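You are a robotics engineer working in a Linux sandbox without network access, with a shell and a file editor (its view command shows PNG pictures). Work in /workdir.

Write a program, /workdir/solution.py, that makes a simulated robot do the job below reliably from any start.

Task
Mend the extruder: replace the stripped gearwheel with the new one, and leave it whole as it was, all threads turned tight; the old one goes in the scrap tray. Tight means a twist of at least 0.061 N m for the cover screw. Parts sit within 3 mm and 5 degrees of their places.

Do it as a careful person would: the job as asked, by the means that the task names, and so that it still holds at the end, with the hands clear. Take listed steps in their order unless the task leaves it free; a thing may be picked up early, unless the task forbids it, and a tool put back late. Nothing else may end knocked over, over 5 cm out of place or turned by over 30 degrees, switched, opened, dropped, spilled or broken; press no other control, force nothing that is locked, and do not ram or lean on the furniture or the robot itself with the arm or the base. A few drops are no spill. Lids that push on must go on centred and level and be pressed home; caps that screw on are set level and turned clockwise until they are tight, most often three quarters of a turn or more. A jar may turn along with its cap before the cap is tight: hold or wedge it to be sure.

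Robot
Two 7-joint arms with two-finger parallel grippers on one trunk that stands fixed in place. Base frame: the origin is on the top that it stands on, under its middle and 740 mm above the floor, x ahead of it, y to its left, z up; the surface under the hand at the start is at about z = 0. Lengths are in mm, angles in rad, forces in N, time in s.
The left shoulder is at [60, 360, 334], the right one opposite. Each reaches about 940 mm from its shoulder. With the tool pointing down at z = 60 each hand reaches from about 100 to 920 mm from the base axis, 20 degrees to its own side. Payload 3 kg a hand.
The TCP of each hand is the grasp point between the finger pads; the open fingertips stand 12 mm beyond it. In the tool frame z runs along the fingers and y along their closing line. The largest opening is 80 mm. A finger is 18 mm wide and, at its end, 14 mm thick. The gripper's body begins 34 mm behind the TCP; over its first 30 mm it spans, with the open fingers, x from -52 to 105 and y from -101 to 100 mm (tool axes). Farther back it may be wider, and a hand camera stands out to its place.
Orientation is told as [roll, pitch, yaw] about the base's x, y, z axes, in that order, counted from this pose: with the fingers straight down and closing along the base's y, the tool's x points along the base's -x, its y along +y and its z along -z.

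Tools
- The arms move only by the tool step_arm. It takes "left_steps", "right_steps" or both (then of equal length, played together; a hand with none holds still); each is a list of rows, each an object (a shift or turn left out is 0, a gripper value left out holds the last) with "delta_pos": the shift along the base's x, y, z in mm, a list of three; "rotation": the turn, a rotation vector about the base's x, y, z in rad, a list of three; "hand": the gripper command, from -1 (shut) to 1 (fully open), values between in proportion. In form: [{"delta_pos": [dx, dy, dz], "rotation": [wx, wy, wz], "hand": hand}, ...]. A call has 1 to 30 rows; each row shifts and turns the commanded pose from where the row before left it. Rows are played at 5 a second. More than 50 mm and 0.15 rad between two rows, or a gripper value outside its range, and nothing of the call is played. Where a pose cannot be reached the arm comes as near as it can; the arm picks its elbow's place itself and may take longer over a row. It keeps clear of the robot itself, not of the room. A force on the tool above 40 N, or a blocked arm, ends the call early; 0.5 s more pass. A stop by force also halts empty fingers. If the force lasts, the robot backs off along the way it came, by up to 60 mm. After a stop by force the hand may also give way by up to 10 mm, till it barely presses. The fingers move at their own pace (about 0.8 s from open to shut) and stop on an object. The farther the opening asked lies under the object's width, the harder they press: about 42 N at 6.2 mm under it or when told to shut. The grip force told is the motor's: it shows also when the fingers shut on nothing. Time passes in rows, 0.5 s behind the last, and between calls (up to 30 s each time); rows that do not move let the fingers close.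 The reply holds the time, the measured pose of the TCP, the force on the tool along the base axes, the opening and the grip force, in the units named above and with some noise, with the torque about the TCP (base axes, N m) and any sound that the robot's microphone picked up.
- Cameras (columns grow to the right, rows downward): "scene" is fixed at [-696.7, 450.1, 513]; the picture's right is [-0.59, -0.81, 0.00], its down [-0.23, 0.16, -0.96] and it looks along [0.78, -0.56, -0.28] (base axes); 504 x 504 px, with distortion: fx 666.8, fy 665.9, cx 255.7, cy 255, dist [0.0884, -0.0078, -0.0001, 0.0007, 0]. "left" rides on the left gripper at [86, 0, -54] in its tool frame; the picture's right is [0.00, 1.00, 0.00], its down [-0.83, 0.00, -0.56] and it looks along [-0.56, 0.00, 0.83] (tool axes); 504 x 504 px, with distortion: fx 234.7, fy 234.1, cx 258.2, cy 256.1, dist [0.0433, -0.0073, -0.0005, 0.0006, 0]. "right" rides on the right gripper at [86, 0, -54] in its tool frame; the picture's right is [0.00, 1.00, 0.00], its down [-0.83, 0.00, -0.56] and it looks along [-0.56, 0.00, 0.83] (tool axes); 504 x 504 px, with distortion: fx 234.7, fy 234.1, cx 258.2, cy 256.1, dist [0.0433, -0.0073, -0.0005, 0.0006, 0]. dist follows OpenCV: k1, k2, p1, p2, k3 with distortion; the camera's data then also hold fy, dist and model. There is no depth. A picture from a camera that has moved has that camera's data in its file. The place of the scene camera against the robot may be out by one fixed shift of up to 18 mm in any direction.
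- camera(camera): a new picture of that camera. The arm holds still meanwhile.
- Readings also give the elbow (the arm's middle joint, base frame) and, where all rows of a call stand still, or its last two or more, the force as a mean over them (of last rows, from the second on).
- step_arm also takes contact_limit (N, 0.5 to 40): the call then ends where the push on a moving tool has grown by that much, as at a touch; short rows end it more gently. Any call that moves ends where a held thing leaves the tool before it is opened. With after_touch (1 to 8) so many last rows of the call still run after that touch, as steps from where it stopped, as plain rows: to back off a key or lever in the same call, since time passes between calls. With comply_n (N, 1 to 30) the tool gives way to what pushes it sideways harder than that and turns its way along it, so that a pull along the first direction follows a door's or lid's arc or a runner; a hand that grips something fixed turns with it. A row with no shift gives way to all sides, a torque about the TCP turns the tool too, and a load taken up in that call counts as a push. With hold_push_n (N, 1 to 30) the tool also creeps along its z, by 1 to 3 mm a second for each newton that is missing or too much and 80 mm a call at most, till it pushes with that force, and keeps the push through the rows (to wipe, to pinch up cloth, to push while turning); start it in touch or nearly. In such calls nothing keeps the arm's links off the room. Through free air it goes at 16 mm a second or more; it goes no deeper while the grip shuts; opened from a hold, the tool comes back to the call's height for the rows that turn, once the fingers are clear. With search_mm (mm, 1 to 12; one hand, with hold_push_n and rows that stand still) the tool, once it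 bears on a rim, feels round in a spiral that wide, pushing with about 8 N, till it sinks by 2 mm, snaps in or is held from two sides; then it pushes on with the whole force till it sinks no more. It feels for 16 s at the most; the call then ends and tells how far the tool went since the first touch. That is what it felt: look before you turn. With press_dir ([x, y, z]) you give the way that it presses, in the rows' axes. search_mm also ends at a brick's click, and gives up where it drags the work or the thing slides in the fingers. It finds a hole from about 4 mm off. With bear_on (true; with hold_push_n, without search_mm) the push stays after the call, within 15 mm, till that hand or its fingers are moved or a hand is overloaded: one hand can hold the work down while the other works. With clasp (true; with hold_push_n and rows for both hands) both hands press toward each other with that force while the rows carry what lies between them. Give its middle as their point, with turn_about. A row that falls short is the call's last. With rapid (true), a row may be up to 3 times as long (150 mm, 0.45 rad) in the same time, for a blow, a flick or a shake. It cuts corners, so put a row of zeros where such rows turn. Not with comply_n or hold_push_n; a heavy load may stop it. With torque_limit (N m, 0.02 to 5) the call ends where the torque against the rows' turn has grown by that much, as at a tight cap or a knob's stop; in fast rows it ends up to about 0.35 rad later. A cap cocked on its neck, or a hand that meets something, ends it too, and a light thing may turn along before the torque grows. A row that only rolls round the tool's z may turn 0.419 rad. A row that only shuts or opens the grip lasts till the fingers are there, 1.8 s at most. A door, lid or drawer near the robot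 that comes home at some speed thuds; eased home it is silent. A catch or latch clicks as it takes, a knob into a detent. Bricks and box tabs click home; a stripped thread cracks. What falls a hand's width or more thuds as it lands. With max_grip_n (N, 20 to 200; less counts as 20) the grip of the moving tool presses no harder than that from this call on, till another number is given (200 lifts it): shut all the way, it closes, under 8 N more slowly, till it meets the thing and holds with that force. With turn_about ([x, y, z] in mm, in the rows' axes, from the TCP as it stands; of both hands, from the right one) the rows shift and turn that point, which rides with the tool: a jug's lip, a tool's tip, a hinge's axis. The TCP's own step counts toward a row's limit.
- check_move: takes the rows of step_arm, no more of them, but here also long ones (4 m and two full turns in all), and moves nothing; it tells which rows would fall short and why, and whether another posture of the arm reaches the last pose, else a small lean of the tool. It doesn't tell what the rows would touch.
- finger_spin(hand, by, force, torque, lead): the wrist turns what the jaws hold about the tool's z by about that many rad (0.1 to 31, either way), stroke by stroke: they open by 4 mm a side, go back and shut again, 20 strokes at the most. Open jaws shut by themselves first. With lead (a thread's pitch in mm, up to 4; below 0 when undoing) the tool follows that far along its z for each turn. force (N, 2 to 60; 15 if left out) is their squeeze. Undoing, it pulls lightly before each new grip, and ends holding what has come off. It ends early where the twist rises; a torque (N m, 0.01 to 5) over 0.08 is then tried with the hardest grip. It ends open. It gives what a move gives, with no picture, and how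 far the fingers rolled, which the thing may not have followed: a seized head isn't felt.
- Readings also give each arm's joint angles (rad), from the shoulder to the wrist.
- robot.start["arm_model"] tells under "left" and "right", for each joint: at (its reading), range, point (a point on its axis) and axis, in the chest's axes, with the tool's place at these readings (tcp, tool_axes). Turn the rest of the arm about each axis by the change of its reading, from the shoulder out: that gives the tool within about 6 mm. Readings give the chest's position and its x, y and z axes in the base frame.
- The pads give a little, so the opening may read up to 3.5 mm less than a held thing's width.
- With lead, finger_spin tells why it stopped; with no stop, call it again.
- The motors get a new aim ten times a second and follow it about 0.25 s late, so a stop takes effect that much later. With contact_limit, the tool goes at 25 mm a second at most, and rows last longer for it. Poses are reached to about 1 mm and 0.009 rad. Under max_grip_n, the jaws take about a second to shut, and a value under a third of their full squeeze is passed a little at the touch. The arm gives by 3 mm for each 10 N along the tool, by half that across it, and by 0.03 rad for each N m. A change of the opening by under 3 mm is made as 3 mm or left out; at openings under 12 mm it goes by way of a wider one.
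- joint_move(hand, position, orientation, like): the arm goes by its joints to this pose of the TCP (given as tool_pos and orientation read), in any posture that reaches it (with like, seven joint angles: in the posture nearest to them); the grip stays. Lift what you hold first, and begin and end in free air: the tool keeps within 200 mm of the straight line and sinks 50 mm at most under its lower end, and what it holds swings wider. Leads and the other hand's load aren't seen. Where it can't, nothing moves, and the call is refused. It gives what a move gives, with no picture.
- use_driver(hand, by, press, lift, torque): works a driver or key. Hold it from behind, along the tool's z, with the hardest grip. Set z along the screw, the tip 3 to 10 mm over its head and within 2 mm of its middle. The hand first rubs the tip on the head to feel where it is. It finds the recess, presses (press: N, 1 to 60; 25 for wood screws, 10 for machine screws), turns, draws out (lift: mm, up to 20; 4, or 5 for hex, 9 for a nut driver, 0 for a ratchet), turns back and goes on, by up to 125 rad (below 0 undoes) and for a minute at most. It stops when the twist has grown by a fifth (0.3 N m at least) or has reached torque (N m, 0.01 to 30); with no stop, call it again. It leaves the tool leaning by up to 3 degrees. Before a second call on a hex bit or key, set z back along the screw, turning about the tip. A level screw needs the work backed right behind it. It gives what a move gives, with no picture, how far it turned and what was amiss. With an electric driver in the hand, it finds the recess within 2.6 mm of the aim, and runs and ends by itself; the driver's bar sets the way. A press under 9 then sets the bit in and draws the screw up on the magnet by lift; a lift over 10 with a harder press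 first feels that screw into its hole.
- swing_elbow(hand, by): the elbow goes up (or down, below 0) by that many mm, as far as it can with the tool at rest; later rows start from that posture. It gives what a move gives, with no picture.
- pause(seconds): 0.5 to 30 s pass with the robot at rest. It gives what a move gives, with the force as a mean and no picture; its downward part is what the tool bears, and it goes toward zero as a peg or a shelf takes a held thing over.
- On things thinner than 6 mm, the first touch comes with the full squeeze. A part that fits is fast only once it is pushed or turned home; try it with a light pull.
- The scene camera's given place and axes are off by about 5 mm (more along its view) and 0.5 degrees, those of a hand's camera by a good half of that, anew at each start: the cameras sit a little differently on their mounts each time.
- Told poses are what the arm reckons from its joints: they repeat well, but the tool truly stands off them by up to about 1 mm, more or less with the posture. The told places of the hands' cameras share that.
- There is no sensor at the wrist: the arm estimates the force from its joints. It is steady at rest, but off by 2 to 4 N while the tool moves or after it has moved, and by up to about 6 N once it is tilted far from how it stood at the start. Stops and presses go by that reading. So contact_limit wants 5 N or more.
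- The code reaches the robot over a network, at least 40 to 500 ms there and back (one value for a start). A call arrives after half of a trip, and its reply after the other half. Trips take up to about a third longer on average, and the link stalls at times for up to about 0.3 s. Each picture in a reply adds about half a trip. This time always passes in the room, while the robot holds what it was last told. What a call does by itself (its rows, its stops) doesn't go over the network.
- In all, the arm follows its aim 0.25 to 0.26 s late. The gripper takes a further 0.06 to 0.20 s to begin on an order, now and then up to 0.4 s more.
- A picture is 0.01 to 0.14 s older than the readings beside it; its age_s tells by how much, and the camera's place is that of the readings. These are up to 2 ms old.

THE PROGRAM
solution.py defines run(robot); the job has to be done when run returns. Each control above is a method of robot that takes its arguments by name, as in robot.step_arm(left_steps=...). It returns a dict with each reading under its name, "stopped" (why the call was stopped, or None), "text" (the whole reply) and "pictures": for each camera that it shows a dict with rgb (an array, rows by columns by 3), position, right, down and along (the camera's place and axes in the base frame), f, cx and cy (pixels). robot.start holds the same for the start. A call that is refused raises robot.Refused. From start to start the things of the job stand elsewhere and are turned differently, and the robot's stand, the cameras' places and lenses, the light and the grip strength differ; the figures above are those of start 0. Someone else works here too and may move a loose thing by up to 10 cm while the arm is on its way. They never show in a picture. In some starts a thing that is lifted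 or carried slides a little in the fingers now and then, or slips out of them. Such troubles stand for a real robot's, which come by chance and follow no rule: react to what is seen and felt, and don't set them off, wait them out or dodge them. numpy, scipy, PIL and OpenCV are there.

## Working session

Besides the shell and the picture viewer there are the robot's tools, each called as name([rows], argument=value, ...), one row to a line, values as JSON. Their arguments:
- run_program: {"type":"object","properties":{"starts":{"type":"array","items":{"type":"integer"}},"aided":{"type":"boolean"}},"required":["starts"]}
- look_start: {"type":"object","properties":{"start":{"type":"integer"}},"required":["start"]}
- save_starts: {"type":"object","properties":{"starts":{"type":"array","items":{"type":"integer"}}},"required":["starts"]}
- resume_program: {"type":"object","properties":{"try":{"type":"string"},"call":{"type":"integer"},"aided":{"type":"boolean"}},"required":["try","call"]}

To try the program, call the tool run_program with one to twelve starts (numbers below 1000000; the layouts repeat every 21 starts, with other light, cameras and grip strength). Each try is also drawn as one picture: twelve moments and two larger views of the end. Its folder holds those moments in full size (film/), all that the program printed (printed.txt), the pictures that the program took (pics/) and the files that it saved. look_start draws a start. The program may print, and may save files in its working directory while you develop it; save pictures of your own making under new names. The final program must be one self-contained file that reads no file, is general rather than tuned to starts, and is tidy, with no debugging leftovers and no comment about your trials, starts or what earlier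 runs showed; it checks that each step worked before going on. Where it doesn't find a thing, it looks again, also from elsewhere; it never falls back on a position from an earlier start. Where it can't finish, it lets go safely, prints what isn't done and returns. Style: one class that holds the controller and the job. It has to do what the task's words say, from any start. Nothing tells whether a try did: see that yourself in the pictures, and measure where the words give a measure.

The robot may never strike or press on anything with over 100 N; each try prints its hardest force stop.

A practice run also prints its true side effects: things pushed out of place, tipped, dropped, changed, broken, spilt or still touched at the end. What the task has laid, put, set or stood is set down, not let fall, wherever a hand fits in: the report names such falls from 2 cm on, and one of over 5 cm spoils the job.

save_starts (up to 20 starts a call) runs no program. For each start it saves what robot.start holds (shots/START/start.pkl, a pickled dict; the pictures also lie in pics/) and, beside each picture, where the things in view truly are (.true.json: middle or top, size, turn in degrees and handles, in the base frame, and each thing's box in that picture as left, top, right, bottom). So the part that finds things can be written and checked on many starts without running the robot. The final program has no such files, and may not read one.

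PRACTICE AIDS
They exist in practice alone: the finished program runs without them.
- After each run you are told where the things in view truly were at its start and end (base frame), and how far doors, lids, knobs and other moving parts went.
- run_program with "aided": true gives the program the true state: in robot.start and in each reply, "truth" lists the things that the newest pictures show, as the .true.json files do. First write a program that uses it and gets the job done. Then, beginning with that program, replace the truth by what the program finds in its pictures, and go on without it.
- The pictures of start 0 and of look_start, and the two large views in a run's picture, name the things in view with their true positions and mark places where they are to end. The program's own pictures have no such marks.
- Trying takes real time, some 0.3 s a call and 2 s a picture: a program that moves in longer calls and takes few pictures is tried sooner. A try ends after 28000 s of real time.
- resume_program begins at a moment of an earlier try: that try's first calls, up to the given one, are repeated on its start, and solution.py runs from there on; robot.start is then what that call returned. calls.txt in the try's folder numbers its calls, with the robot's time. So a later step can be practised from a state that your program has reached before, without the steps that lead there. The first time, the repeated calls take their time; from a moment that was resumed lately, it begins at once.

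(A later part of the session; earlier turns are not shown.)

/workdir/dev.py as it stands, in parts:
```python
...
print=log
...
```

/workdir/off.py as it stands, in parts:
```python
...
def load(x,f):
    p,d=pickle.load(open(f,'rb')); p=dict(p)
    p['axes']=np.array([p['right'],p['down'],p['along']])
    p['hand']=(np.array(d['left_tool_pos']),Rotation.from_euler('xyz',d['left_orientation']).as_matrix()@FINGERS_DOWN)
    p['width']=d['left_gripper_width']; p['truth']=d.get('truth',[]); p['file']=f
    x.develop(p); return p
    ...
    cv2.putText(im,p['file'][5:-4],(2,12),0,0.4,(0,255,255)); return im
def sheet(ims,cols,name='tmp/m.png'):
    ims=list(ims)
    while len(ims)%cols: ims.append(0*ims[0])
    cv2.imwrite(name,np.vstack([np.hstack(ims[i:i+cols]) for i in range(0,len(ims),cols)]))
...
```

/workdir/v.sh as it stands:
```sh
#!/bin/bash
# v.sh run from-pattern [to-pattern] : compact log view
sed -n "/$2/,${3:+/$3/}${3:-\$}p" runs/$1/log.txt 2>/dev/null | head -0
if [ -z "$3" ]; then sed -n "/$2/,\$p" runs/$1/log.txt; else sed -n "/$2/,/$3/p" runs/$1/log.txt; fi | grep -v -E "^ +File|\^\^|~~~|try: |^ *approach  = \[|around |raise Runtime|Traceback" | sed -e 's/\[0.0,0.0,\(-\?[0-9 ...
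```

run_program(starts=[66,49,50,52,53,54,56,57], aided=true)

```text
start 66: the program ran to its end; ended at 2743 s after 553 calls; force stops 0; side effects: none; picture: runs/033_start66/film.png
truly, at the start (base frame, mm): gearwheel middle [39.0, -180.0, 16.0], turned 84.0 degrees; extruder cover middle [203.0, -155.0, 70.0], turned -90.0 degrees; scrap top [198.0, -5.0, 4.0], turned -90.0 degrees; mailer leaflet middle [504.0, -710.0, 133.0], turned -90.0 degrees; red hex driver middle [265.0, -379.0, 78.0], turned -85.0 degrees; extruder leaflet middle [450.0, -171.0, 133.0], turned -87.0 degrees; brown mailer tuck flap middle [310.0, -710.0, 2.0], turned to -0.0 degrees (shut 90.0, open 0.0); brown mailer left lid wing middle [226.0, -602.0, 2.0], turned to 0.0 degrees (shut 90.0, open 0.0); brown mailer lid middle [225.0, -710.0, 2.0], turned to -0.0 degrees (shut 90.0, open 0.0); blue hex driver middle [313.0, 140.0, 83.0], turned -90.0 degrees; tool stand middle [227.0, -336.0, 23.0], turned -85.0 degrees; brown mailer right lid wing middle [226.0, -818.0, 2.0], turned to 0.0 degrees (shut 90.0, open 0.0); brown mailer left outer wall middle [45.0, -582.0, 2.0], turned to 0.0 degrees (shut 90.0, open 0.0)
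truly, at the end (base frame, mm): gearwheel middle [-18.0, -239.0, 14.0], turned 93.0 degrees; extruder cover middle [294.0, -9.0, 8.0], turned 1.0 degrees; cover screw middle [268.0, -10.0, 13.0], turned 60.0 degrees; cover screw middle [321.0, -9.0, 13.0], turned -108.0 degrees; stripped gearwheel middle [198.0, -6.0, 20.0], turned -66.0 degrees; scrap top [198.0, -5.0, 4.0], turned -90.0 degrees; extruder body middle [204.0, -153.0, 37.0], turned -89.0 degrees; tool stand middle [227.0, -336.0, 23.0], turned -85.0 degrees; red hex driver middle [265.0, -379.0, 78.0], turned -85.0 degrees; scrap tray middle [198.0, -5.0, 13.0], turned -90.0 degrees; brown mailer left inner wall middle [45.0, -518.0, 2.0], turned to 0.0 degrees (shut 90.0, open 0.0); brown mailer left wall top middle [45.0, -550.0, 2.0], turned to 0.0 degrees (shut 90.0, open 0.0); brown mailer left front ear middle [-44.0, -588.0, 2.0], turned to -0.0 degrees (shut 90.0, open 0.0); brown mailer left outer wall middle [45.0, -582.0, 2.0], turned to 0.0 degrees (shut 90.0, open 0.0)
truly, parts that move: brown mailer tuck flap turns from 90 (shut) to 0 (open) degrees: -0 at the start, -0 to -0 on the way, -0 at the end; brown mailer left lid wing turns from 90 (shut) to 0 (open) degrees: 0 at the start, 0 to 0 on the way, 0 at the end; brown mailer lid turns from 90 (shut) to 0 (open) degrees: -0 at the start, -0 to -0 on the way, -0 at the end; brown mailer right lid wing turns from 90 (shut) to 0 (open) degrees: 0 at the start, 0 to 0 on the way, 0 at the end; brown mailer left outer wall turns from 90 (shut) to 0 (open) degrees: 0 at the start, 0 to 0 on the way, 0 at the end; brown mailer left inner wall turns from 90 (shut) to 0 (open) degrees: 0 at the start, 0 to 0 on the way, 0 at the end; brown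 mailer left wall top turns from 90 (shut) to 0 (open) degrees: 0 at the start, 0 to 0 on the way, 0 at the end; brown mailer left front ear turns from 90 (shut) to 0 (open) degrees: -0 at the start, -0 to -0 on the way, -0 at the end

start 49: the program ran to its end; ended at 852 s after 514 calls; force stops 0; side effects: none; picture: runs/033_start49/film.png
truly, at the start (base frame, mm): gearwheel middle [141.0, -220.0, 16.0], turned -107.0 degrees; extruder cover middle [253.0, -155.0, 70.0], turned -90.0 degrees; scrap top [248.0, -5.0, 4.0], turned -90.0 degrees; red hex driver middle [319.0, -387.0, 78.0], turned -88.0 degrees; extruder leaflet middle [490.0, -153.0, 133.0], turned -91.0 degrees; purple knob middle [225.0, -501.0, 10.0], turned -75.0 degrees; blue hex driver middle [363.0, 140.0, 83.0], turned -90.0 degrees; tool stand middle [284.0, -343.0, 23.0], turned -88.0 degrees; brown mailer left lid wing middle [276.0, -602.0, 2.0], turned to 0.0 degrees (shut 90.0, open 0.0); brown mailer left back ear middle [184.0, -588.0, 2.0], turned to 0.0 degrees (shut 90.0, open 0.0); brown mailer left inner wall middle [95.0, -518.0, 2.0], turned to 0.0 degrees (shut 90.0, open 0.0); brown mailer left wall top middle [95.0, -550.0, 2.0], turned to 0.0 degrees (shut 90.0, open 0.0); brown mailer tuck flap middle [360.0, -710.0, 2.0], turned to -0.0 degrees (shut 90.0, open 0.0); brown mailer lid middle [274.0, -710.0, 2.0], turned to -0.0 degrees (shut 90.0, open 0.0); brown mailer left outer wall middle [95.0, -582.0, 2.0], turned to 0.0 degrees (shut 90.0, open 0.0); mailer leaflet middle [554.0, -710.0, 133.0], turned -90.0 degrees
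truly, at the end (base frame, mm): gearwheel middle [252.0, -158.0, 62.0], turned -79.0 degrees; extruder cover middle [252.0, -153.0, 70.0], turned -92.0 degrees; cover screw middle [253.0, -127.0, 75.0], turned 149.0 degrees; cover screw middle [251.0, -181.0, 75.0], turned -152.0 degrees; stripped gearwheel middle [248.0, -5.0, 20.0], turned 115.0 degrees; scrap top [248.0, -5.0, 4.0], turned -90.0 degrees; extruder body middle [252.0, -154.0, 37.0], turned -92.0 degrees; scrap tray middle [248.0, -5.0, 13.0], turned -90.0 degrees; extruder leaflet middle [490.0, -153.0, 133.0], turned -91.0 degrees; fan grille middle [258.0, 155.0, 16.0], turned -90.0 degrees; red hex driver middle [319.0, -387.0, 78.0], turned -88.0 degrees; tool stand middle [284.0, -343.0, 23.0], turned -88.0 degrees; brown mailer right inner wall middle [95.0, -902.0, 2.0], turned to 0.0 degrees (shut 90.0, open 0.0); brown mailer right wall top middle [95.0, -870.0, 2.0], turned to 0.0 degrees (shut 90.0, open 0.0); brown mailer right front ear middle [6.0, -832.0, 2.0], turned to -0.0 degrees (shut 90.0, open 0.0); brown mailer right outer wall middle [95.0, -838.0, 2.0], turned to 0.0 degrees (shut 90.0, open 0.0)
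truly, parts that move: brown mailer left lid wing turns from 90 (shut) to 0 (open) degrees: 0 at the start, 0 to 0 on the way, 0 at the end; brown mailer left back ear turns from 90 (shut) to 0 (open) degrees: 0 at the start, 0 to 0 on the way, 0 at the end; brown mailer left inner wall turns from 90 (shut) to 0 (open) degrees: 0 at the start, 0 to 0 on the way, 0 at the end; brown mailer left wall top turns from 90 (shut) to 0 (open) degrees: 0 at the start, 0 to 0 on the way, 0 at the end; brown mailer tuck flap turns from 90 (shut) to 0 (open) degrees: -0 at the start, -0 to -0 on the way, -0 at the end; brown mailer lid turns from 90 (shut) to 0 (open) degrees: -0 at the start, -0 to -0 on the way, -0 at the end; brown mailer left outer wall turns from 90 (shut) to 0 (open) degrees: 0 at the start, 0 to 0 on the way, 0 at the end; brown mailer right front ear turns from 90 (shut) to 0 (open) degrees: -0 at the start, -0 to -0 on the way, -0 at the end

start 50: the program ran to its end; ended at 584 s after 318 calls; force stops 0; side effects: none; picture: runs/033_start50/film.png
truly, at the start (base frame, mm): gearwheel middle [319.0, -366.0, 16.0], turned -69.0 degrees; extruder cover middle [253.0, -205.0, 70.0], turned -90.0 degrees; cover screw middle [253.0, -178.0, 75.0], turned -90.0 degrees; cover screw middle [253.0, -232.0, 75.0], turned -90.0 degrees; stripped gearwheel middle [253.0, -210.0, 62.0], turned -90.0 degrees; blue hex driver middle [363.0, 90.0, 83.0], turned -90.0 degrees; extruder leaflet middle [471.0, -216.0, 133.0], turned -89.0 degrees; red hex driver middle [247.0, -417.0, 78.0], turned -77.0 degrees; mailer leaflet middle [554.0, -760.0, 133.0], turned -90.0 degrees; print head leaflet middle [532.0, 335.0, 133.0], turned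 -90.0 degrees; brown mailer left lid wing middle [276.0, -652.0, 2.0], turned to 0.0 degrees (shut 90.0, open 0.0); purple knob middle [225.0, -551.0, 10.0], turned -75.0 degrees; front cowl middle [345.0, 205.0, 15.0], turned -90.0 degrees; brown mailer tuck flap middle [360.0, -760.0, 2.0], turned to -0.0 degrees (shut 90.0, open 0.0); scrap tray middle [248.0, -55.0, 13.0], turned -90.0 degrees; fan grille middle [258.0, 105.0, 16.0], turned -90.0 degrees
truly, at the end (base frame, mm): gearwheel middle [319.0, -366.0, 16.0], turned -69.0 degrees; extruder cover middle [253.0, -204.0, 70.0], turned -90.0 degrees; cover screw middle [252.0, -177.0, 80.0], turned -132.0 degrees; cover screw middle [253.0, -231.0, 80.0], turned 103.0 degrees; stripped gearwheel middle [253.0, -209.0, 62.0], turned -90.0 degrees; blue hex driver middle [363.0, 90.0, 83.0], turned -90.0 degrees; scrap tray middle [248.0, -55.0, 13.0], turned -90.0 degrees; extruder body middle [253.0, -204.0, 37.0], turned -89.0 degrees; fan grille middle [258.0, 105.0, 16.0], turned -90.0 degrees; extruder leaflet middle [471.0, -216.0, 133.0], turned -89.0 degrees; cowl screw middle [253.0, 179.0, 17.0], turned -90.0 degrees; front cowl middle [345.0, 205.0, 15.0], turned -90.0 degrees; cowl screw middle [253.0, 221.0, 17.0], turned -90.0 degrees; red hex driver middle [247.0, -417.0, 78.0], turned -77.0 degrees; tool stand middle [204.0, -380.0, 23.0], turned -77.0 degrees
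truly, parts that move: brown mailer left lid wing turns from 90 (shut) to 0 (open) degrees: 0 at the start, 0 to 0 on the way, 0 at the end; brown mailer tuck flap turns from 90 (shut) to 0 (open) degrees: -0 at the start, -0 to -0 on the way, -0 at the end; brown mailer left inner wall turns from 90 (shut) to 0 (open) degrees: 0 at the start, 0 to 0 on the way, 0 at the end; brown mailer left wall top turns from 90 (shut) to 0 (open) degrees: 0 at the start, 0 to 0 on the way, 0 at the end

start 52: the program ran to its end; ended at 1102 s after 659 calls; force stops 0; side effects: none; picture: runs/033_start52/film.png
truly, at the start (base frame, mm): gearwheel middle [119.0, -107.0, 16.0], turned -108.0 degrees; extruder cover middle [253.0, -205.0, 70.0], turned -90.0 degrees; cover screw middle [253.0, -178.0, 75.0], turned -90.0 degrees; cover screw middle [253.0, -232.0, 75.0], turned -90.0 degrees; stripped gearwheel middle [253.0, -210.0, 62.0], turned -90.0 degrees; scrap top [248.0, -55.0, 4.0], turned -90.0 degrees; red hex driver middle [238.0, -429.0, 78.0], turned -101.0 degrees; extruder leaflet middle [475.0, -227.0, 133.0], turned -101.0 degrees; tool stand middle [214.0, -378.0, 23.0], turned -101.0 degrees; blue hex driver middle [363.0, 90.0, 83.0], turned -90.0 degrees; purple knob middle [225.0, -551.0, 10.0], turned -75.0 degrees; extruder body middle [253.0, -205.0, 37.0], turned -90.0 degrees; brown mailer left lid wing middle [276.0, -652.0, 2.0], turned to 0.0 degrees (shut 90.0, open 0.0); brown mailer left back ear middle [184.0, -638.0, 2.0], turned to 0.0 degrees (shut 90.0, open 0.0); brown mailer left inner wall middle [95.0, -568.0, 2.0], turned to 0.0 degrees (shut 90.0, open 0.0); brown mailer left wall top middle [95.0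, -600.0, 2.0], turned to 0.0 degrees (shut 90.0, open 0.0)
truly, at the end (base frame, mm): gearwheel middle [253.0, -210.0, 62.0], turned 167.0 degrees; extruder cover middle [253.0, -205.0, 70.0], turned -90.0 degrees; cover screw middle [253.0, -178.0, 75.0], turned -97.0 degrees; cover screw middle [253.0, -232.0, 75.0], turned 142.0 degrees; stripped gearwheel middle [249.0, -55.0, 20.0], turned 114.0 degrees; scrap top [248.0, -55.0, 4.0], turned -90.0 degrees; scrap tray middle [248.0, -55.0, 13.0], turned -90.0 degrees; extruder body middle [253.0, -205.0, 37.0], turned -90.0 degrees; extruder leaflet middle [475.0, -227.0, 133.0], turned -101.0 degrees; red hex driver middle [238.0, -429.0, 78.0], turned -101.0 degrees; tool stand middle [214.0, -378.0, 23.0], turned -101.0 degrees
truly, parts that move: brown mailer left lid wing turns from 90 (shut) to 0 (open) degrees: 0 at the start, 0 to 0 on the way, 0 at the end; brown mailer left back ear turns from 90 (shut) to 0 (open) degrees: 0 at the start, 0 to 0 on the way, 0 at the end; brown mailer left inner wall turns from 90 (shut) to 0 (open) degrees: 0 at the start, 0 to 0 on the way, 0 at the end; brown mailer left wall top turns from 90 (shut) to 0 (open) degrees: 0 at the start, 0 to 0 on the way, 0 at the end; brown mailer back wall turns from 90 (shut) to 0 (open) degrees: -0 at the start, -0 to -0 on the way, -0 at the end; brown mailer front wall turns from 90 (shut) to 0 (open) degrees: 0 at the start, 0 to 0 on the way, 0 at the end; brown mailer right outer wall turns from 90 (shut) to 0 (open) degrees: 0 at the start, 0 to 0 on the way, 0 at the end

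start 53: the program ran to its end; ended at 738 s after 481 calls; force stops 0; side effects: none; picture: runs/033_start53/film.png
truly, at the start (base frame, mm): gearwheel middle [279.0, -309.0, 16.0], turned 27.0 degrees; extruder cover middle [253.0, -205.0, 70.0], turned -90.0 degrees; cover screw middle [253.0, -178.0, 75.0], turned -90.0 degrees; cover screw middle [253.0, -232.0, 75.0], turned -90.0 degrees; stripped gearwheel middle [253.0, -210.0, 62.0], turned -90.0 degrees; scrap top [248.0, -55.0, 4.0], turned -90.0 degrees; extruder leaflet middle [475.0, -199.0, 133.0], turned -96.0 degrees; red hex driver middle [237.0, -438.0, 78.0], turned -87.0 degrees; purple knob middle [225.0, -551.0, 10.0], turned -75.0 degrees; brown mailer left lid wing middle [276.0, -652.0, 2.0], turned to 0.0 degrees (shut 90.0, open 0.0); tool stand middle [201.0, -394.0, 23.0], turned -87.0 degrees; brown mailer left back ear middle [184.0, -638.0, 2.0], turned to 0.0 degrees (shut 90.0, open 0.0); mailer leaflet middle [554.0, -760.0, 133.0], turned -90.0 degrees; scrap tray middle [248.0, -55.0, 13.0], turned -90.0 degrees; extruder body middle [253.0, -205.0, 37.0], turned -90.0 degrees; brown mailer tuck flap middle [360.0, -760.0, 2.0], turned to -0.0 degrees (shut 90.0, open 0.0)
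truly, at the end (base frame, mm): gearwheel middle [254.0, -209.0, 62.0], turned 173.0 degrees; extruder cover middle [254.0, -204.0, 70.0], turned -94.0 degrees; cover screw middle [255.0, -177.0, 75.0], turned 127.0 degrees; cover screw middle [252.0, -231.0, 75.0], turned -163.0 degrees; stripped gearwheel middle [249.0, -56.0, 20.0], turned 114.0 degrees; scrap top [248.0, -55.0, 4.0], turned -90.0 degrees; scrap tray middle [248.0, -55.0, 13.0], turned -90.0 degrees; extruder body middle [254.0, -204.0, 37.0], turned -94.0 degrees; fan grille middle [258.0, 105.0, 16.0], turned -90.0 degrees; extruder leaflet middle [475.0, -199.0, 133.0], turned -96.0 degrees; red hex driver middle [237.0, -438.0, 78.0], turned -87.0 degrees; tool stand middle [201.0, -394.0, 23.0], turned -87.0 degrees
truly, parts that move: brown mailer left lid wing turns from 90 (shut) to 0 (open) degrees: 0 at the start, 0 to 0 on the way, 0 at the end; brown mailer left back ear turns from 90 (shut) to 0 (open) degrees: 0 at the start, 0 to 0 on the way, 0 at the end; brown mailer tuck flap turns from 90 (shut) to 0 (open) degrees: -0 at the start, -0 to -0 on the way, -0 at the end; light switch rocker turns from -7 (shut) to 7 (open) degrees: 7 at the start, 7 to 7 on the way, 7 at the end; brown mailer left inner wall turns from 90 (shut) to 0 (open) degrees: 0 at the start, 0 to 0 on the way, 0 at the end; brown mailer left wall top turns from 90 (shut) to 0 (open) degrees: 0 at the start, 0 to 0 on the way, 0 at the end

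start 54: the program ran to its end; ended at 496 s after 318 calls; force stops 0; side effects: none; picture: runs/033_start54/film.png
truly, at the start (base frame, mm): gearwheel middle [346.0, -366.0, 16.0], turned -31.0 degrees; extruder cover middle [253.0, -205.0, 70.0], turned -90.0 degrees; cover screw middle [253.0, -178.0, 75.0], turned -90.0 degrees; cover screw middle [253.0, -232.0, 75.0], turned -90.0 degrees; stripped gearwheel middle [253.0, -210.0, 62.0], turned -90.0 degrees; scrap top [248.0, -55.0, 4.0], turned -90.0 degrees; blue hex driver middle [363.0, 90.0, 83.0], turned -90.0 degrees; red hex driver middle [241.0, -405.0, 78.0], turned -70.0 degrees; extruder leaflet middle [507.0, -207.0, 133.0], turned -99.0 degrees; purple knob middle [225.0, -551.0, 10.0], turned -75.0 degrees; mailer leaflet middle [554.0, -760.0, 133.0], turned -90.0 degrees; brown mailer left lid wing middle [276.0, -652.0, 2.0], turned to 0.0 degrees (shut 90.0, open 0.0); brown mailer tuck flap middle [360.0, -760.0, 2.0], turned to -0.0 degrees (shut 90.0, open 0.0); tool stand middle [194.0, -373.0, 23.0], turned -70.0 degrees; scrap tray middle [248.0, -55.0, 13.0], turned -90.0 degrees; brown mailer lid middle [275.0, -760.0, 2.0], turned to -0.0 degrees (shut 90.0, open 0.0)
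truly, at the end (base frame, mm): gearwheel middle [346.0, -366.0, 16.0], turned -31.0 degrees; extruder cover middle [254.0, -204.0, 70.0], turned -89.0 degrees; cover screw middle [253.0, -177.0, 80.0], turned -22.0 degrees; cover screw middle [254.0, -231.0, 80.0], turned 90.0 degrees; stripped gearwheel middle [254.0, -209.0, 62.0], turned -89.0 degrees; scrap top [248.0, -55.0, 4.0], turned -90.0 degrees; scrap tray middle [248.0, -55.0, 13.0], turned -90.0 degrees; extruder body middle [254.0, -204.0, 37.0], turned -89.0 degrees; extruder leaflet middle [507.0, -207.0, 133.0], turned -99.0 degrees; red hex driver middle [241.0, -405.0, 78.0], turned -70.0 degrees; tool stand middle [194.0, -373.0, 23.0], turned -70.0 degrees
truly, parts that move: brown mailer left lid wing turns from 90 (shut) to 0 (open) degrees: 0 at the start, 0 to 0 on the way, 0 at the end; brown mailer tuck flap turns from 90 (shut) to 0 (open) degrees: -0 at the start, -0 to -0 on the way, -0 at the end; brown mailer lid turns from 90 (shut) to 0 (open) degrees: -0 at the start, -0 to -0 on the way, -0 at the end; brown mailer left inner wall turns from 90 (shut) to 0 (open) degrees: 0 at the start, 0 to 0 on the way, 0 at the end; brown mailer left wall top turns from 90 (shut) to 0 (open) degrees: 0 at the start, 0 to 0 on the way, 0 at the end

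start 56: the program ran to its end; ended at 317 s after 207 calls; force stops 0; side effects: none; picture: runs/033_start56/film.png
truly, at the start (base frame, mm): gearwheel middle [283.0, -363.0, 20.0], turned -114.0 degrees; extruder cover middle [253.0, -205.0, 70.0], turned -90.0 degrees; cover screw middle [253.0, -178.0, 75.0], turned -90.0 degrees; cover screw middle [253.0, -232.0, 75.0], turned -90.0 degrees; stripped gearwheel middle [253.0, -210.0, 62.0], turned -90.0 degrees; scrap top [248.0, -55.0, 4.0], turned -90.0 degrees; red hex driver middle [248.0, -417.0, 78.0], turned -109.0 degrees; extruder leaflet middle [499.0, -216.0, 133.0], turned -101.0 degrees; tool stand middle [231.0, -363.0, 23.0], turned -109.0 degrees; purple knob middle [225.0, -551.0, 10.0], turned -75.0 degrees; blue hex driver middle [363.0, 90.0, 83.0], turned -90.0 degrees; extruder body middle [253.0, -205.0, 37.0], turned -90.0 degrees; brown mailer left lid wing middle [276.0, -652.0, 2.0], turned to 0.0 degrees (shut 90.0, open 0.0); brown mailer left back ear middle [184.0, -638.0, 2.0], turned to 0.0 degrees (shut 90.0, open 0.0)
truly, at the end (base frame, mm): gearwheel middle [283.0, -363.0, 20.0], turned -114.0 degrees; extruder cover middle [205.0, -191.0, 24.0], turned -57.0 degrees; cover screw middle [186.0, -171.0, 20.0], turned 93.0 degrees; cover screw middle [215.0, -215.0, 33.0], turned 23.0 degrees; stripped gearwheel middle [253.0, -210.0, 62.0], turned -92.0 degrees; scrap top [248.0, -55.0, 4.0], turned -90.0 degrees; scrap tray middle [248.0, -55.0, 13.0], turned -90.0 degrees; extruder body middle [253.0, -205.0, 37.0], turned -90.0 degrees; extruder leaflet middle [499.0, -216.0, 133.0], turned -101.0 degrees; red hex driver middle [248.0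, -417.0, 78.0], turned -109.0 degrees; tool stand middle [231.0, -363.0, 23.0], turned -109.0 degrees
truly, parts that move: brown mailer left lid wing turns from 90 (shut) to 0 (open) degrees: 0 at the start, 0 to 0 on the way, 0 at the end; brown mailer left back ear turns from 90 (shut) to 0 (open) degrees: 0 at the start, 0 to 0 on the way, 0 at the end; brown mailer left inner wall turns from 90 (shut) to 0 (open) degrees: 0 at the start, 0 to 0 on the way, 0 at the end; brown mailer left wall top turns from 90 (shut) to 0 (open) degrees: 0 at the start, 0 to 0 on the way, 0 at the end; brown mailer tuck flap turns from 90 (shut) to 0 (open) degrees: -0 at the start, -0 to -0 on the way, -0 at the end; brown mailer lid turns from 90 (shut) to 0 (open) degrees: -0 at the start, -0 to -0 on the way, -0 at the end

start 57: the program ran to its end; ended at 891 s after 487 calls; force stops 0; side effects: none; picture: runs/033_start57/film.png
truly, at the start (base frame, mm): gearwheel middle [223.0, -365.0, 20.0], turned -156.0 degrees; extruder cover middle [253.0, -205.0, 70.0], turned -90.0 degrees; cover screw middle [253.0, -178.0, 75.0], turned -90.0 degrees; cover screw middle [253.0, -232.0, 75.0], turned -90.0 degrees; scrap top [248.0, -55.0, 4.0], turned -90.0 degrees; red hex driver middle [268.0, -420.0, 78.0], turned -80.0 degrees; extruder leaflet middle [502.0, -215.0, 133.0], turned -91.0 degrees; blue hex driver middle [363.0, 90.0, 83.0], turned -90.0 degrees; purple knob middle [225.0, -551.0, 10.0], turned -75.0 degrees; tool stand middle [226.0, -381.0, 23.0], turned -80.0 degrees; brown mailer left lid wing middle [276.0, -652.0, 2.0], turned to 0.0 degrees (shut 90.0, open 0.0); mailer leaflet middle [554.0, -760.0, 133.0], turned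 -90.0 degrees; brown mailer left back ear middle [184.0, -638.0, 2.0], turned to 0.0 degrees (shut 90.0, open 0.0); brown mailer tuck flap middle [360.0, -760.0, 2.0], turned to -0.0 degrees (shut 90.0, open 0.0); extruder body middle [253.0, -205.0, 37.0], turned -90.0 degrees; brown mailer lid middle [275.0, -760.0, 2.0], turned to -0.0 degrees (shut 90.0, open 0.0)
truly, at the end (base frame, mm): gearwheel middle [253.0, -209.0, 62.0], turned -47.0 degrees; extruder cover middle [254.0, -204.0, 70.0], turned -90.0 degrees; cover screw middle [253.0, -177.0, 75.0], turned 148.0 degrees; cover screw middle [253.0, -231.0, 75.0], turned -86.0 degrees; stripped gearwheel middle [248.0, -54.0, 20.0], turned -88.0 degrees; scrap top [248.0, -55.0, 4.0], turned -90.0 degrees; scrap tray middle [248.0, -55.0, 13.0], turned -90.0 degrees; extruder body middle [253.0, -204.0, 37.0], turned -90.0 degrees; fan grille middle [258.0, 105.0, 16.0], turned -90.0 degrees; extruder leaflet middle [502.0, -215.0, 133.0], turned -91.0 degrees; cowl screw middle [253.0, 179.0, 17.0], turned -90.0 degrees; cowl screw middle [253.0, 221.0, 17.0], turned -90.0 degrees; red hex driver middle [268.0, -421.0, 78.0], turned -80.0 degrees; brown mailer right inner wall middle [95.0, -952.0, 2.0], turned to 0.0 degrees (shut 90.0, open 0.0); brown mailer right wall top middle [95.0, -920.0, 2.0], turned to 0.0 degrees (shut 90.0, open 0.0); brown mailer right front ear middle [6.0, -882.0, 2.0], turned to -0.0 degrees (shut 90.0, open 0.0)
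truly, parts that move: brown mailer left lid wing turns from 90 (shut) to 0 (open) degrees: 0 at the start, 0 to 0 on the way, 0 at the end; brown mailer left back ear turns from 90 (shut) to 0 (open) degrees: 0 at the start, 0 to 0 on the way, 0 at the end; brown mailer tuck flap turns from 90 (shut) to 0 (open) degrees: -0 at the start, -0 to -0 on the way, -0 at the end; brown mailer lid turns from 90 (shut) to 0 (open) degrees: -0 at the start, -0 to -0 on the way, -0 at the end; brown mailer left inner wall turns from 90 (shut) to 0 (open) degrees: 0 at the start, 0 to 0 on the way, 0 at the end; brown mailer left wall top turns from 90 (shut) to 0 (open) degrees: 0 at the start, 0 to 0 on the way, 0 at the end; brown mailer left outer wall turns from 90 (shut) to 0 (open) degrees: 0 at the start, 0 to 0 on the way, 0 at the end; brown mailer back wall turns from 90 (shut) to 0 (open) degrees: -0 at the start, -0 to -0 on the way, -0 at the end
```

```bash
cd /workdir; python3 dg.py 033 | cut -c1-1100
```

```text
033_start49 survey 
  take_off_cover@39 ts(0 7.10) [4.2,0.6] ts(1 6.35) weak0.34 [4.2,4.8] survey gripC set_aside ref weak0.38 weak0.38 t15.5 
  scrap_old_gear@266 find grip g1.29 g1.41 g1.47 put_in_tray t25.2 find 
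  fit_new_gear@320 find grip insert feel_home t67.8 t67.8 find g1.10 g1.09 g0.64 g0.92 g1.38 g1.05 g0.78 g1.00 
  put_on_cover@390 weak0.44 survey findC gripC feel_home t82.2 t80.6 t80.4 t85.3 t85.3 t85.2 t85.3 t85.1 t85.4 t80.5 t78.5 
  tighten_screws@496 ts(0 -6.50) weak0.55 weak0.57 survey [0.2,4.3] ts(1 -6.50) [0.6,0.3] ts(1 -1.37) TQ ts(0 -1.75) TQ [0.5,0.6] shift_extruder The extruder is mended. 
  withdraw@849 END 514 851.4
033_start50 survey 
  take_off_cover@45 ts(0 7.10) [4.3,0.4] ts(1 6.60) weak0.36 [4.7,4.4] survey gripC t82.5 ts(0 1.60) [4.5,4.4] ts(1 1.60) weak0.45 [4.4,4.7] survey gripC t82.4 ts(0 1.60) [4.6,4.6] ts(1 1.60) weak0.48 [4.5,4.5] survey gripC t82.7 ts(0 1.60) [4.6,4.6] ts(1 1.60) weak0.5 [4.6,4.7] survey gripC t82.4 Stopped, as the cover did not come off. Not done: taking off the cover, scrapping the stripped gearwheel, fitting the new gearwheel, putting on the cover, tight 
  withdraw@581 END 318 584.0
033_start52 survey 
  take_off_cover@38 ts(0 7.10) [4.3,0.3] ts(1 6.72) weak0.47 [4.5,4.2] survey gripC t82.4 ts(0 1.60) [4.4,4.5] ts(1 1.60) weak0.55 [4.8,4.5] survey gripC set_aside weak0.48 weak0.5 t15.8 
  scrap_old_gear@354 find grip put_in_tray t24.5 find 
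  fit_new_gear@405 find ref g0.08 g0.35 g0.30 g0.28 survey g0.81 g1.44 g0.75 g0.90 g0.53 g1.45 g0.68 g0.69 grip g1.48 g1.23 set_aside t19.2 ref find ref g0.70 grip set_aside ref {'left hand out of reach, approached as far as the arm can': 'row 4 (row 4: joint 4, 6 at i} ref ref ref ref ref {'left hand out of reach, approached as far as the arm can': "row 2 (row 2: the arm would m} ref ref ref {'left hand out of reach, approached as far as the arm can': "row 7 (row 7: the arm would m} t23.7 find grip ref {'left hand out of reach, approached as far as the arm can': 'row 6 (row 6: joint 3, 7 at i} grip_gear=False find ref ref ref ref ref ref ref ref ref ref ref ref grip insert ref feel_home t67.0 find g1.51 
  put_on_cover@723 findC gripC feel_home t78.4 t78.3 
  tighten_screws@759 ts(0 -6.50) [0.1,4.5] ts(1 -6.50) [0.1,0.1] ts(1 -1.12) TQ ts(0 -1.12) TQ [0.1,0.1] shift_extruder gripC The extruder is mended. 
  withdraw@1099 END 659 1102.1
033_start53 survey 
  take_off_cover@38 ts(0 7.10) [4.5,0.4] ts(1 6.60) weak0.36 [4.4,4.5] survey gripC weak0.56 weak0.56 set_aside weak0.48 weak0.47 t15.4 
  scrap_old_gear@254 find grip put_in_tray t23.8 find 
  fit_new_gear@301 find grip insert feel_home t66.5 t66.5 find g1.52 
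  put_on_cover@348 findC gripC feel_home t77.9 t77.9 
  tighten_screws@390 ts(0 -6.50) [0,4.4] ts(1 -6.50) [0.2,-0.1] ts(1 -1.00) TQ ts(0 -1.25) ts(0 -1.00) TQ [0.1,0.3] shift_extruder The extruder is mended. 
  withdraw@735 END 481 738.0
033_start54 survey 
  take_off_cover@35 ts(0 7.10) [4.2,0.2] ts(1 6.85) weak0.42 [4.0,4.1] survey gripC t81.9 ts(0 1.60) [4.2,4.7] ts(1 1.60) weak0.56 [4.2,4.5] survey gripC t82.0 ts(0 1.60) [4.3,4.4] ts(1 1.60) weak0.5 [4.5,4.6] survey gripC t82.8 ts(0 1.60) [4.4,4.6] ts(1 1.60) weak0.52 [4.3,4.0] survey gripC t81.9 Stopped, as the cover did not come off. Not done: taking off the cover, scrapping the stripped gearwheel, fitting the new gearwheel, putting on the cover, tight 
  withdraw@494 END 318 496.4
033_start56 survey 
  take_off_cover@38 ts(0 7.10) [4.4,0.1] ts(1 6.98) weak0.48 [4.3,4.5] survey gripC weak0.09 weak0.19 set_aside {'stopped': 'stopped in row 9 (left hand): the held thing left the tool; the commanded pose} approach=None findC survey search=None gripC approach=None approach=None grip_cover=False findC gripC approach=None approach=None grip_cover=False findC gripC approach=None approach=None grip_cover=False findC gripC approach=None approach=None grip_cover=False Stopped, as the cover could not be picked up. Not done: taking off the cover, scrapping the stripped gearwheel, fitting the new gearwheel, putting on the cover, 
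  withdraw@314 END 207 317.4
033_start57 survey 
  take_off_cover@42 ts(0 7.10) [4.5,0.5] ts(1 6.48) weak0.32 [4.4,4.7] survey gripC set_aside weak0.48 weak0.48 t15.5 
  scrap_old_gear@284 find g1.51 grip g1.41 g1.13 put_in_tray t25.1 find 
  fit_new_gear@332 find g1.36 g0.72 g0.66 g0.64 grip insert feel_home t69.2 find g1.31 g1.15 g0.71 g1.09 g1.36 g0.99 g0.65 g0.99 
  put_on_cover@433 weak0.44 survey findC gripC feel_home t78.6 t78.4 
  tighten_screws@514 ts(0 -6.50) [0.2,4.5] ts(1 -6.50) [0.4,0.1] ts(1 -1.12) TQ ts(0 -1.50) TQ [0.4,0.2] shift_extruder The extruder is mended. 
  withdraw@888 END 487 891.3
033_start66 survey 
  take_off_cover@38 ts(0 7.10) [4.4,0.5] ts(1 6.48) weak0.46 [4.5,4.7] survey gripC set_aside weak0.4 weak0.41 t15.0 
  scrap_old_gear@252 find g1.47 grip g1.53 g1.41 put_in_tray t24.3 find 
  fit_new_gear@299 find ref ref ref ref ref ref ref ref ref g0.09 g0.20 g0.18 g0.19 survey ref ref approach=None ref ref ref ref ref approach=None g0.43 g0.57 g0.56 g0.61 g0.60 g0.52 g0.64 g0.57 ref ref ref ref ref ref ref ref ref ref ref ref ref g0.08 g0.15 g0.16 g0.16 ref ref ref ref ref ref ref ref ref g0.09 g0.10 g0.09 g0.10 g0.61 g1.19 g1.21 g1.20 ref ref ref ref ref ref ref ref ref ref ref ref ref ref ref ref ref g0.46 g0.63 g0.66 g0.60 ref ref ref ref ref ref ref g0.12 g0.27 g0.31 g0.33 ref ref ref ref ref ref ref ref g0.39 g0.52 g0.67 g0.75 ref ref ref ref ref ref ref ref g0.38 g0.50 g0.54 g0.61 survey ref ref ref ref ref ref ref ref ref ref ref ref ref ref ref ref ref ref ref ref ref ref approach=None ref ref ref ref ref ref ref ref approach=None g0.47 g0.67 g0.71 g0.54 g0.55 g0.62 g0.64 g0.60 ref ref ref ref g0.45 g0.69 g0.69 g0.58 g0.16 g0.25 g0.21 g0.25 g0.07 g0.23 g0.22 g0.19 g0.48 g0.64 g0.69 g0.81 g0.45 g0.60 g0.68 g0.79 g0.12 g0.19 g0.19 g0.18 survey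 approach=None approach=None g0.35 g0.54 g0.55 g0.60 g0.62 g0.63 g0.81 g0.69 g0.66 g0.54 g0.45 g0.54 g0.11 g0.15 g0.16 g
  withdraw@2584 END 553 2743.3
```

```bash
cd /workdir; for s in 50 54 52; do echo == $s; grep -A9 '> grip_cover' runs/033_start$s/log.txt | grep -E 'pic|!|hold|lower|fit' | cut -c1-200 | head -12; done; for s in 53 57; do echo == $s; grep -A12 '> grip_cover' runs/033_start$s/log.txt | cut -c1-200 | head -12; done; grep -m1 -B3 -A3 'contact' runs/033_start50/printed.txt
```

```text
== 50
    pic16 call 132 t=265.7 [253.0,-204.3,104.0,-1.57,-0.0] w=56.4
    fit  = (<[252.6,-204.9,78.3] [0.0,0.0,-89.8]> [0.86]) 
    lower ([252.61,-204.93,77.8,-1.57,-0.0]) = 0.10 
    hold  = True 
    ! call 136 t=272.6 step_arm {'stopped': "stopped in row 6 (left hand): touch"} [252.6, -204.6, 82.5] [-0.3, 0.2, -1.8]
  lower ([252.6,-204.93,77.79,-1.57,-0.0]) = 0.21 
    pic24 call 191 t=366.6 [252.0,-204.6,103.7,-1.56,0.0] w=56.4
    fit  = (<[252.8,-204.3,78.3] [0.0,0.0,-89.9]> [0.88]) 
    lower ([252.79,-204.25,77.8,-1.57,-0.0]) = 0.20 
    hold  = True 
    ! call 195 t=374.0 step_arm {'stopped': "stopped in row 6 (left hand): touch"} [252.6, -204.8, 82.4] [0.7, -1.1, -1.5]
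  lower ([252.75,-204.28,77.77,-1.57,-0.0]) = 0.43 
== 54
    pic16 call 132 t=229.2 [254.4,-204.4,104.2,-1.57,-0.0] w=56.3
    fit  = (<[254.1,-204.2,78.3] [0.0,0.0,-89.9]> [0.8]) 
    lower ([254.12,-204.24,77.8,-1.57,-0.0]) = 0.10 
    hold  = True 
    ! call 136 t=235.2 step_arm {'stopped': "stopped in row 6 (left hand): touch"} [254.1, -203.9, 81.9] [0.0, 0.3, -0.1]
  lower ([254.09,-204.23,77.79,-1.57,-0.0]) = -0.29 
    pic24 call 191 t=314.4 [254.8,-203.2,104.3,-1.57,0.0] w=56.1
    fit  = (<[254.5,-203.7,78.3] [0.0,0.0,-89.7]> [0.85]) 
    lower ([254.47,-203.7,77.8,-1.57,-0.0]) = -0.00 
    hold  = True 
    ! call 195 t=320.2 step_arm {'stopped': "stopped in row 6 (left hand): touch"} [254.4, -203.9, 82.0] [1.1, 0.6, 0.5]
  lower ([254.48,-203.66,77.83,-1.57,-0.0]) = 0.07 
== 52
    pic16 call 132 t=241.8 [252.5,-204.3,103.4,-1.56,-0.0] w=56.1
    fit  = (<[252.2,-204.6,78.3] [0.0,0.0,-89.7]> [0.83]) 
    lower ([252.23,-204.57,77.8,-1.57,-0.0]) = 0.30 
    hold  = True 
    ! call 136 t=248.4 step_arm {'stopped': "stopped in row 7 (left hand): touch"} [252.3, -203.8, 82.4] [-2.1, -1.5, -0.4]
  lower ([252.19,-204.58,77.83,-1.57,-0.0]) = 0.17 
    pic24 call 191 t=331.7 [253.0,-202.6,103.6,-1.58,-0.0] w=56.1
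    fit  = (<[253.2,-202.7,78.3] [0.0,0.0,-90.4]> [0.86]) 
    lower ([253.16,-202.74,77.8,-1.58,-0.0]) = 0.30 
    hold  = True 
  pic25 call 197 t=340.1 [252.7,-202.1,105.9,-1.58,-0.0] w=39.4 cov[253,-202,98]y-90t0 scr[253,-176,103]y166t0 scr[253,-230,103]y45t0
  fit  = (<[252.6,-202.4,106.3] [-0.1,-0.1,-90.5]> [0.7]) 
== 53
  > grip_cover call 128 t=225.4 
    approach  = [253.09,-204.35,77.8,-1.58,-0.0] 
    pic16 call 132 t=231.7 [253.0,-204.1,103.8,-1.58,-0.0] w=55.5
    fit  = (<[253.7,-204.7,78.3] [0.0,0.0,-90.3]> [0.81]) 
    lower ([253.66,-204.69,77.8,-1.58,-0.0]) = -0.00 
    hold  = True 
  grip_cover  = True 
  pic17 call 138 t=240.0 [254.2,-204.6,105.9,-1.58,-0.0] w=39.3 cov[254,-204,98]y-90t0 scr[254,-178,104]y39t0 scr[254,-231,104]y108t0
  fit  = (<[254.1,-204.6,106.5] [0.1,-0.2,-90.3]> [0.56]) 
  fit  = (<[254.1,-204.5,106.5] [0.2,-0.2,-90.2]> [0.56]) 
  > set_aside call 138 t=240.0 
    approach  = [142.02,-161.9,15.42,-0.01,0.0] 
== 57
  > grip_cover call 128 t=251.2 
    approach  = [252.16,-204.19,77.8,-1.56,-0.0] 
    pic16 call 132 t=258.4 [252.5,-204.7,103.4,-1.56,0.0] w=56.3
    fit  = (<[252.6,-204.5,78.3] [0.0,0.0,-89.7]> [0.85]) 
    lower ([252.56,-204.5,77.8,-1.57,-0.0]) = 0.10 
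    hold  = True 
  grip_cover  = True 
  pic17 call 138 t=268.1 [252.7,-203.9,105.9,-1.56,0.0] w=39.5 cov[253,-204,98]y-90t0 scr[253,-177,104]y44t0 scr[253,-231,104]y169t0 old[253,-209,62]y-90t0
  fit  = (<[252.6,-204.2,106.7] [0.2,-0.2,-89.6]> [0.61]) 
  fit  = (<[252.7,-204.0,106.9] [0.3,-0.1,-89.7]> [0.61]) 
  > set_aside call 138 t=268.1 
    approach  = [141.67,-161.95,15.3,0.01,0.01] 
```

```bash
cd /workdir; sed -n 131,138p runs/033_start50/calls.txt; cat > solution.py <<'E'
def run(robot):
    print(robot.start['left_tool_pos'], robot.start['left_gripper_width'], robot.start['left_contact_force'])
    for i in range(22):
        r=robot.step_arm(left_steps=[{'delta_pos':[0,0,0.6]},{},{},{}])
        print(round(0.6*(i+1),1), r['left_tool_pos'], r['left_contact_force'], r['left_torque'], r['left_gripper_width'], r['stopped'], r.get('sound',''))
        if abs(r['left_contact_force'][2])>20: break
    r=robot.camera(camera='left')
    print([(t['name'],t['centre'],t['yaw'],t['tilt']) for t in r.get('truth',[]) if 'cover' in t['name'] or 'body' in t['name'] or 'stripped' in t['name']])
E
```

```text
131 265.7 s step_arm
132 266.0 s camera
133 267.2 s step_arm
134 269.1 s step_arm
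135 270.5 s step_arm
136 272.6 s step_arm
137 273.6 s step_arm
138 274.8 s step_arm
```

resume_program(try="033_start50", call=135, aided=true)

```text
start 50: the program ran to its end; ended at 307 s after 23 calls; force stops 0; side effects: ex cover is still touched; picture: runs/034_start50/film.png
truly, at the start (base frame, mm): gearwheel middle [319.0, -366.0, 16.0], turned -69.0 degrees; extruder cover middle [253.0, -205.0, 70.0], turned -90.0 degrees; cover screw middle [253.0, -178.0, 75.0], turned -90.0 degrees; cover screw middle [253.0, -232.0, 75.0], turned -90.0 degrees; stripped gearwheel middle [253.0, -210.0, 62.0], turned -90.0 degrees; blue hex driver middle [363.0, 90.0, 83.0], turned -90.0 degrees; extruder leaflet middle [471.0, -216.0, 133.0], turned -89.0 degrees; red hex driver middle [247.0, -417.0, 78.0], turned -77.0 degrees; mailer leaflet middle [554.0, -760.0, 133.0], turned -90.0 degrees; print head leaflet middle [532.0, 335.0, 133.0], turned -90.0 degrees; brown mailer left lid wing middle [276.0, -652.0, 2.0], turned to 0.0 degrees (shut 90.0, open 0.0); purple knob middle [225.0, -551.0, 10.0], turned -75.0 degrees; front cowl middle [345.0, 205.0, 15.0], turned -90.0 degrees; brown mailer tuck flap middle [360.0, -760.0, 2.0], turned to -0.0 degrees (shut 90.0, open 0.0); scrap tray middle [248.0, -55.0, 13.0], turned -90.0 degrees; fan grille middle [258.0, 105.0, 16.0], turned -90.0 degrees
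truly, at the end (base frame, mm): gearwheel middle [319.0, -366.0, 16.0], turned -69.0 degrees; extruder cover middle [253.0, -204.0, 83.0], turned -90.0 degrees; cover screw middle [253.0, -177.0, 88.0], turned -116.0 degrees; cover screw middle [253.0, -231.0, 88.0], turned 113.0 degrees; stripped gearwheel middle [253.0, -209.0, 62.0], turned -90.0 degrees; extruder body middle [253.0, -204.0, 37.0], turned -90.0 degrees; scrap tray middle [248.0, -55.0, 13.0], turned -90.0 degrees; tool stand middle [204.0, -380.0, 23.0], turned -77.0 degrees; extruder leaflet middle [471.0, -216.0, 133.0], turned -89.0 degrees; red hex driver middle [247.0, -417.0, 78.0], turned -77.0 degrees; fan grille middle [258.0, 105.0, 16.0], turned -90.0 degrees; purple knob middle [225.0, -551.0, 10.0], turned -75.0 degrees; cowl screw middle [253.0, 179.0, 17.0], turned -90.0 degrees; brown mailer left inner wall middle [95.0, -568.0, 2.0], turned to 0.0 degrees (shut 90.0, open 0.0); front cowl middle [345.0, 205.0, 15.0], turned -90.0 degrees; cowl screw middle [253.0, 221.0, 17.0], turned -90.0 degrees
truly, parts that move: brown mailer left lid wing turns from 90 (shut) to 0 (open) degrees: 0 at the start, 0 to 0 on the way, 0 at the end; brown mailer tuck flap turns from 90 (shut) to 0 (open) degrees: -0 at the start, -0 to -0 on the way, -0 at the end; brown mailer left inner wall turns from 90 (shut) to 0 (open) degrees: 0 at the start, 0 to 0 on the way, 0 at the end
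[252.6, -205.3, 78.0] 39.6 [0.6, -1.4, 1.3]
0.6 [252.7, -205.3, 78.0] [0.6, -1.2, 1.3] [0.06, 0.05, 0.03] 39.6 None 
1.2 [252.9, -205.1, 78.6] [0.8, -0.3, 0.3] [0.0, 0.03, 0.02] 39.6 None 
1.8 [252.6, -205.0, 79.5] [0.4, 0.5, 0.5] [-0.1, 0.01, -0.01] 39.6 None 
2.4 [252.6, -205.0, 79.5] [0.4, 0.6, 0.5] [-0.11, 0.01, 0.0] 39.6 None 
3.0 [252.7, -204.9, 80.5] [0.3, 0.3, -0.5] [-0.05, 0.03, -0.02] 39.6 None 
3.6 [252.7, -205.0, 81.4] [0.4, 0.4, -1.3] [-0.06, 0.03, -0.05] 39.6 None 
4.2 [252.7, -205.0, 81.5] [0.4, 0.3, -1.2] [-0.06, 0.04, -0.05] 39.6 None 
4.8 [252.5, -205.1, 82.4] [0.8, 0.2, -1.5] [-0.03, 0.1, -0.05] 39.6 None 
5.4 [252.4, -205.0, 82.5] [0.9, 0.2, -3.9] [-0.08, 0.1, -0.06] 39.6 None 
6.0 [252.4, -205.0, 82.5] [0.9, 0.4, -4.0] [-0.08, 0.1, -0.04] 39.6 None 
6.6 [252.6, -205.0, 84.5] [1.0, -0.1, -0.3] [-0.04, 0.11, -0.01] 39.6 None 
7.2 [252.6, -204.9, 84.9] [1.8, -0.1, -0.8] [-0.02, 0.18, 0.01] 39.6 None 
7.8 [252.6, -204.9, 84.9] [1.9, -0.1, -0.8] [-0.02, 0.19, 0.01] 39.6 None 
8.4 [252.6, -204.8, 86.0] [1.9, 0.3, -1.0] [-0.05, 0.18, -0.01] 39.6 None 
9.0 [252.5, -204.9, 86.9] [1.3, 0.5, -1.6] [-0.05, 0.12, 0.02] 39.6 None 
9.6 [252.5, -204.9, 86.9] [1.3, 0.5, -1.6] [-0.05, 0.12, 0.02] 39.6 None 
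10.2 [252.8, -204.9, 87.8] [1.9, 0.2, -1.6] [-0.01, 0.18, 0.02] 39.6 None 
10.8 [252.5, -205.0, 88.6] [1.2, 0.8, -1.0] [-0.06, 0.11, 0.04] 39.6 None 
11.4 [252.5, -205.0, 88.6] [1.2, 0.8, -1.0] [-0.07, 0.1, 0.04] 39.6 None 
12.0 [252.6, -204.9, 89.4] [0.8, 1.1, -1.4] [-0.12, 0.06, 0.04] 39.6 None 
12.6 [252.3, -205.0, 90.6] [0.4, 1.2, -1.7] [-0.12, 0.02, 0.04] 39.6 None 
13.2 [252.3, -205.0, 90.6] [0.4, 1.2, -1.7] [-0.13, 0.01, 0.04] 39.6 None 
[('extruder cover', [253.0, -204.0, 83.0], -90.0, 0), ('cover screw', [253.0, -177.0, 88.0], -116.0, 0), ('cover screw', [253.0, -231.0, 88.0], 113.0, 0), ('stripped gearwheel', [253.0, -209.0, 62.0], -90.0, 0), ('extruder body', [253.0, -204.0, 37.0], -90.0, 0)]
```

```bash
cd /workdir; W=210 ./v.sh 033_start56 '> grip_cover' 2>/dev/null | head -34; cat > t2.py <<'E'
import sys,pickle,glob,cv2,numpy as np
# t2.py run n1 n2 ... : crops of dev pictures
r=sys.argv[1]; ims=[]
for n in sys.argv[2:]:
    f=glob.glob(f'runs/{r}/p{int(n):03d}_*.pkl')[0]; p,d=pickle.load(open(f,'rb')); im=cv2.convertScaleAbs(p['rgb'][...,::-1].copy(),alpha=1.25)
    cv2.putText(im,f.split('/')[-1][:-4],(4,14),0,0.5,(0,255,255),1); ims.append(im)
c=3 if len(ims)!=4 else 2
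while len(ims)%c: ims.append(0*ims[0])
cv2.imwrite('tmp/m.png',np.vstack([np.hstack(ims[i:i+c]) for i in range(0,len(ims),c)]))
E
python3 t2.py 033_start56 16 17 18 19 23 24
```

```text
> grip_cover t=234.7 
pic16 t=240.9 [253.4,-204.7,103.5,-1.57,0] w=56.3
fit = (<[253.6,-205.9,78.3] -90.1> [0.83]) 
lower ([253.64,-205.9,77.8,-1.57,0]) = 0.10 
hold = True 
grip_cover = True 
pic17 t=248.9 [253.5,-206.4,106.2,-1.57,0] w=38.9 cov[253,-205,88]y-90t0 scr[253,-178,93]y11t0 scr[253,-232,93]y-44t0 old[253,-210,62]y-92t0
fit = (<[253.6,-208.5,107.3] [-0.1,-0.2,-90.1]> [0.09]) 
fit = (<[252.7,-210.0,107.8] [-19.1,2.7,-89.4]> [0.19]) 
> set_aside t=248.9 
! t=253.3 step_arm {'stopped': 'stopped in row 9 (left hand): the held thing left the tool; the commanded pose is now the measured one', 'heard': 'thud'} [189.0, -180.4, 131.1] [1.3, 0.2, -0.9]
approach = None 
> find_cover t=255.9 
pic18 t=257.8 [209.6,-184.0,71.2,-0.2,0.2] w=56.0 cov[205,-191,24]y-57t53 scr[186,-171,20]y93t70 scr[215,-215,33]y23t53
pic19 t=262.7 [175.9,-197.6,70.2,-2.2,0.2] w=56.0
fit = (<[192.2,-174.3,20.6] [36.7,-14.4,-58.3]> [0.28,0.16]) 
fit = (<[191.8,-176.3,17.0] [-35.4,22.4,124.9]> [0.19,0.18]) 
> survey t=262.7 
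pic20 t=267.0 [289.8,-60.1,380.3,0,0.45] w=56.0
pic21 t=269.5 [300.3,-300.2,344.4,0,0.35] w=56.0
pic22 t=275.3 [259.6,-180.0,380.2,-3.1,0.35] w=56.0
fit = (<[200.8,-193.3,26.9] [47.8,-13.5,-57.5]> [0.58,0.82,0.62]) 
fit = (<[201.5,-193.1,26.2] [-45.3,13.5,122.3]> [0.63,0.58,0.57]) 
search = <[200.8,-193.3,26.9] [47.8,-13.5,-57.5]> 
pic23 t=279.7 [178.7,-192.1,81.6,-3.2,0.2] w=56.0
pic24 t=282.9 [192.3,-212.9,82.3,-2.0,0.2] w=56.0
fit = (<[200.1,-193.7,29.0] [50.7,-14.5,-57.4]> [0.36,0.33]) 
fit = (<[204.9,-190.7,34.9] [-41.8,8.7,120.6]> [0.23,0.28]) 
fit = (<[444.1,-205.5,95.1] [3.9,-33.1,84.5]> [0,0.39,0.28]) 
fit = (<[439.4,-205.8,101.7] [0.6,36.0,-100.2]> [0,0.35,0.4]) 
fit = (<[230.0,-550.4,84.1] [1.6,9.9,101.1]> [0,0.1,0]) 
fit = (<[229.3,-550.5,84.7] [-2.2,-11.3,-80.6]> [0,0.1,0.03]) 
search = None 
fit = (<[411.2,-335.9,56.1] [-6.5,-7.6,83.4]> [0.52,0.61,0.27]) 
```

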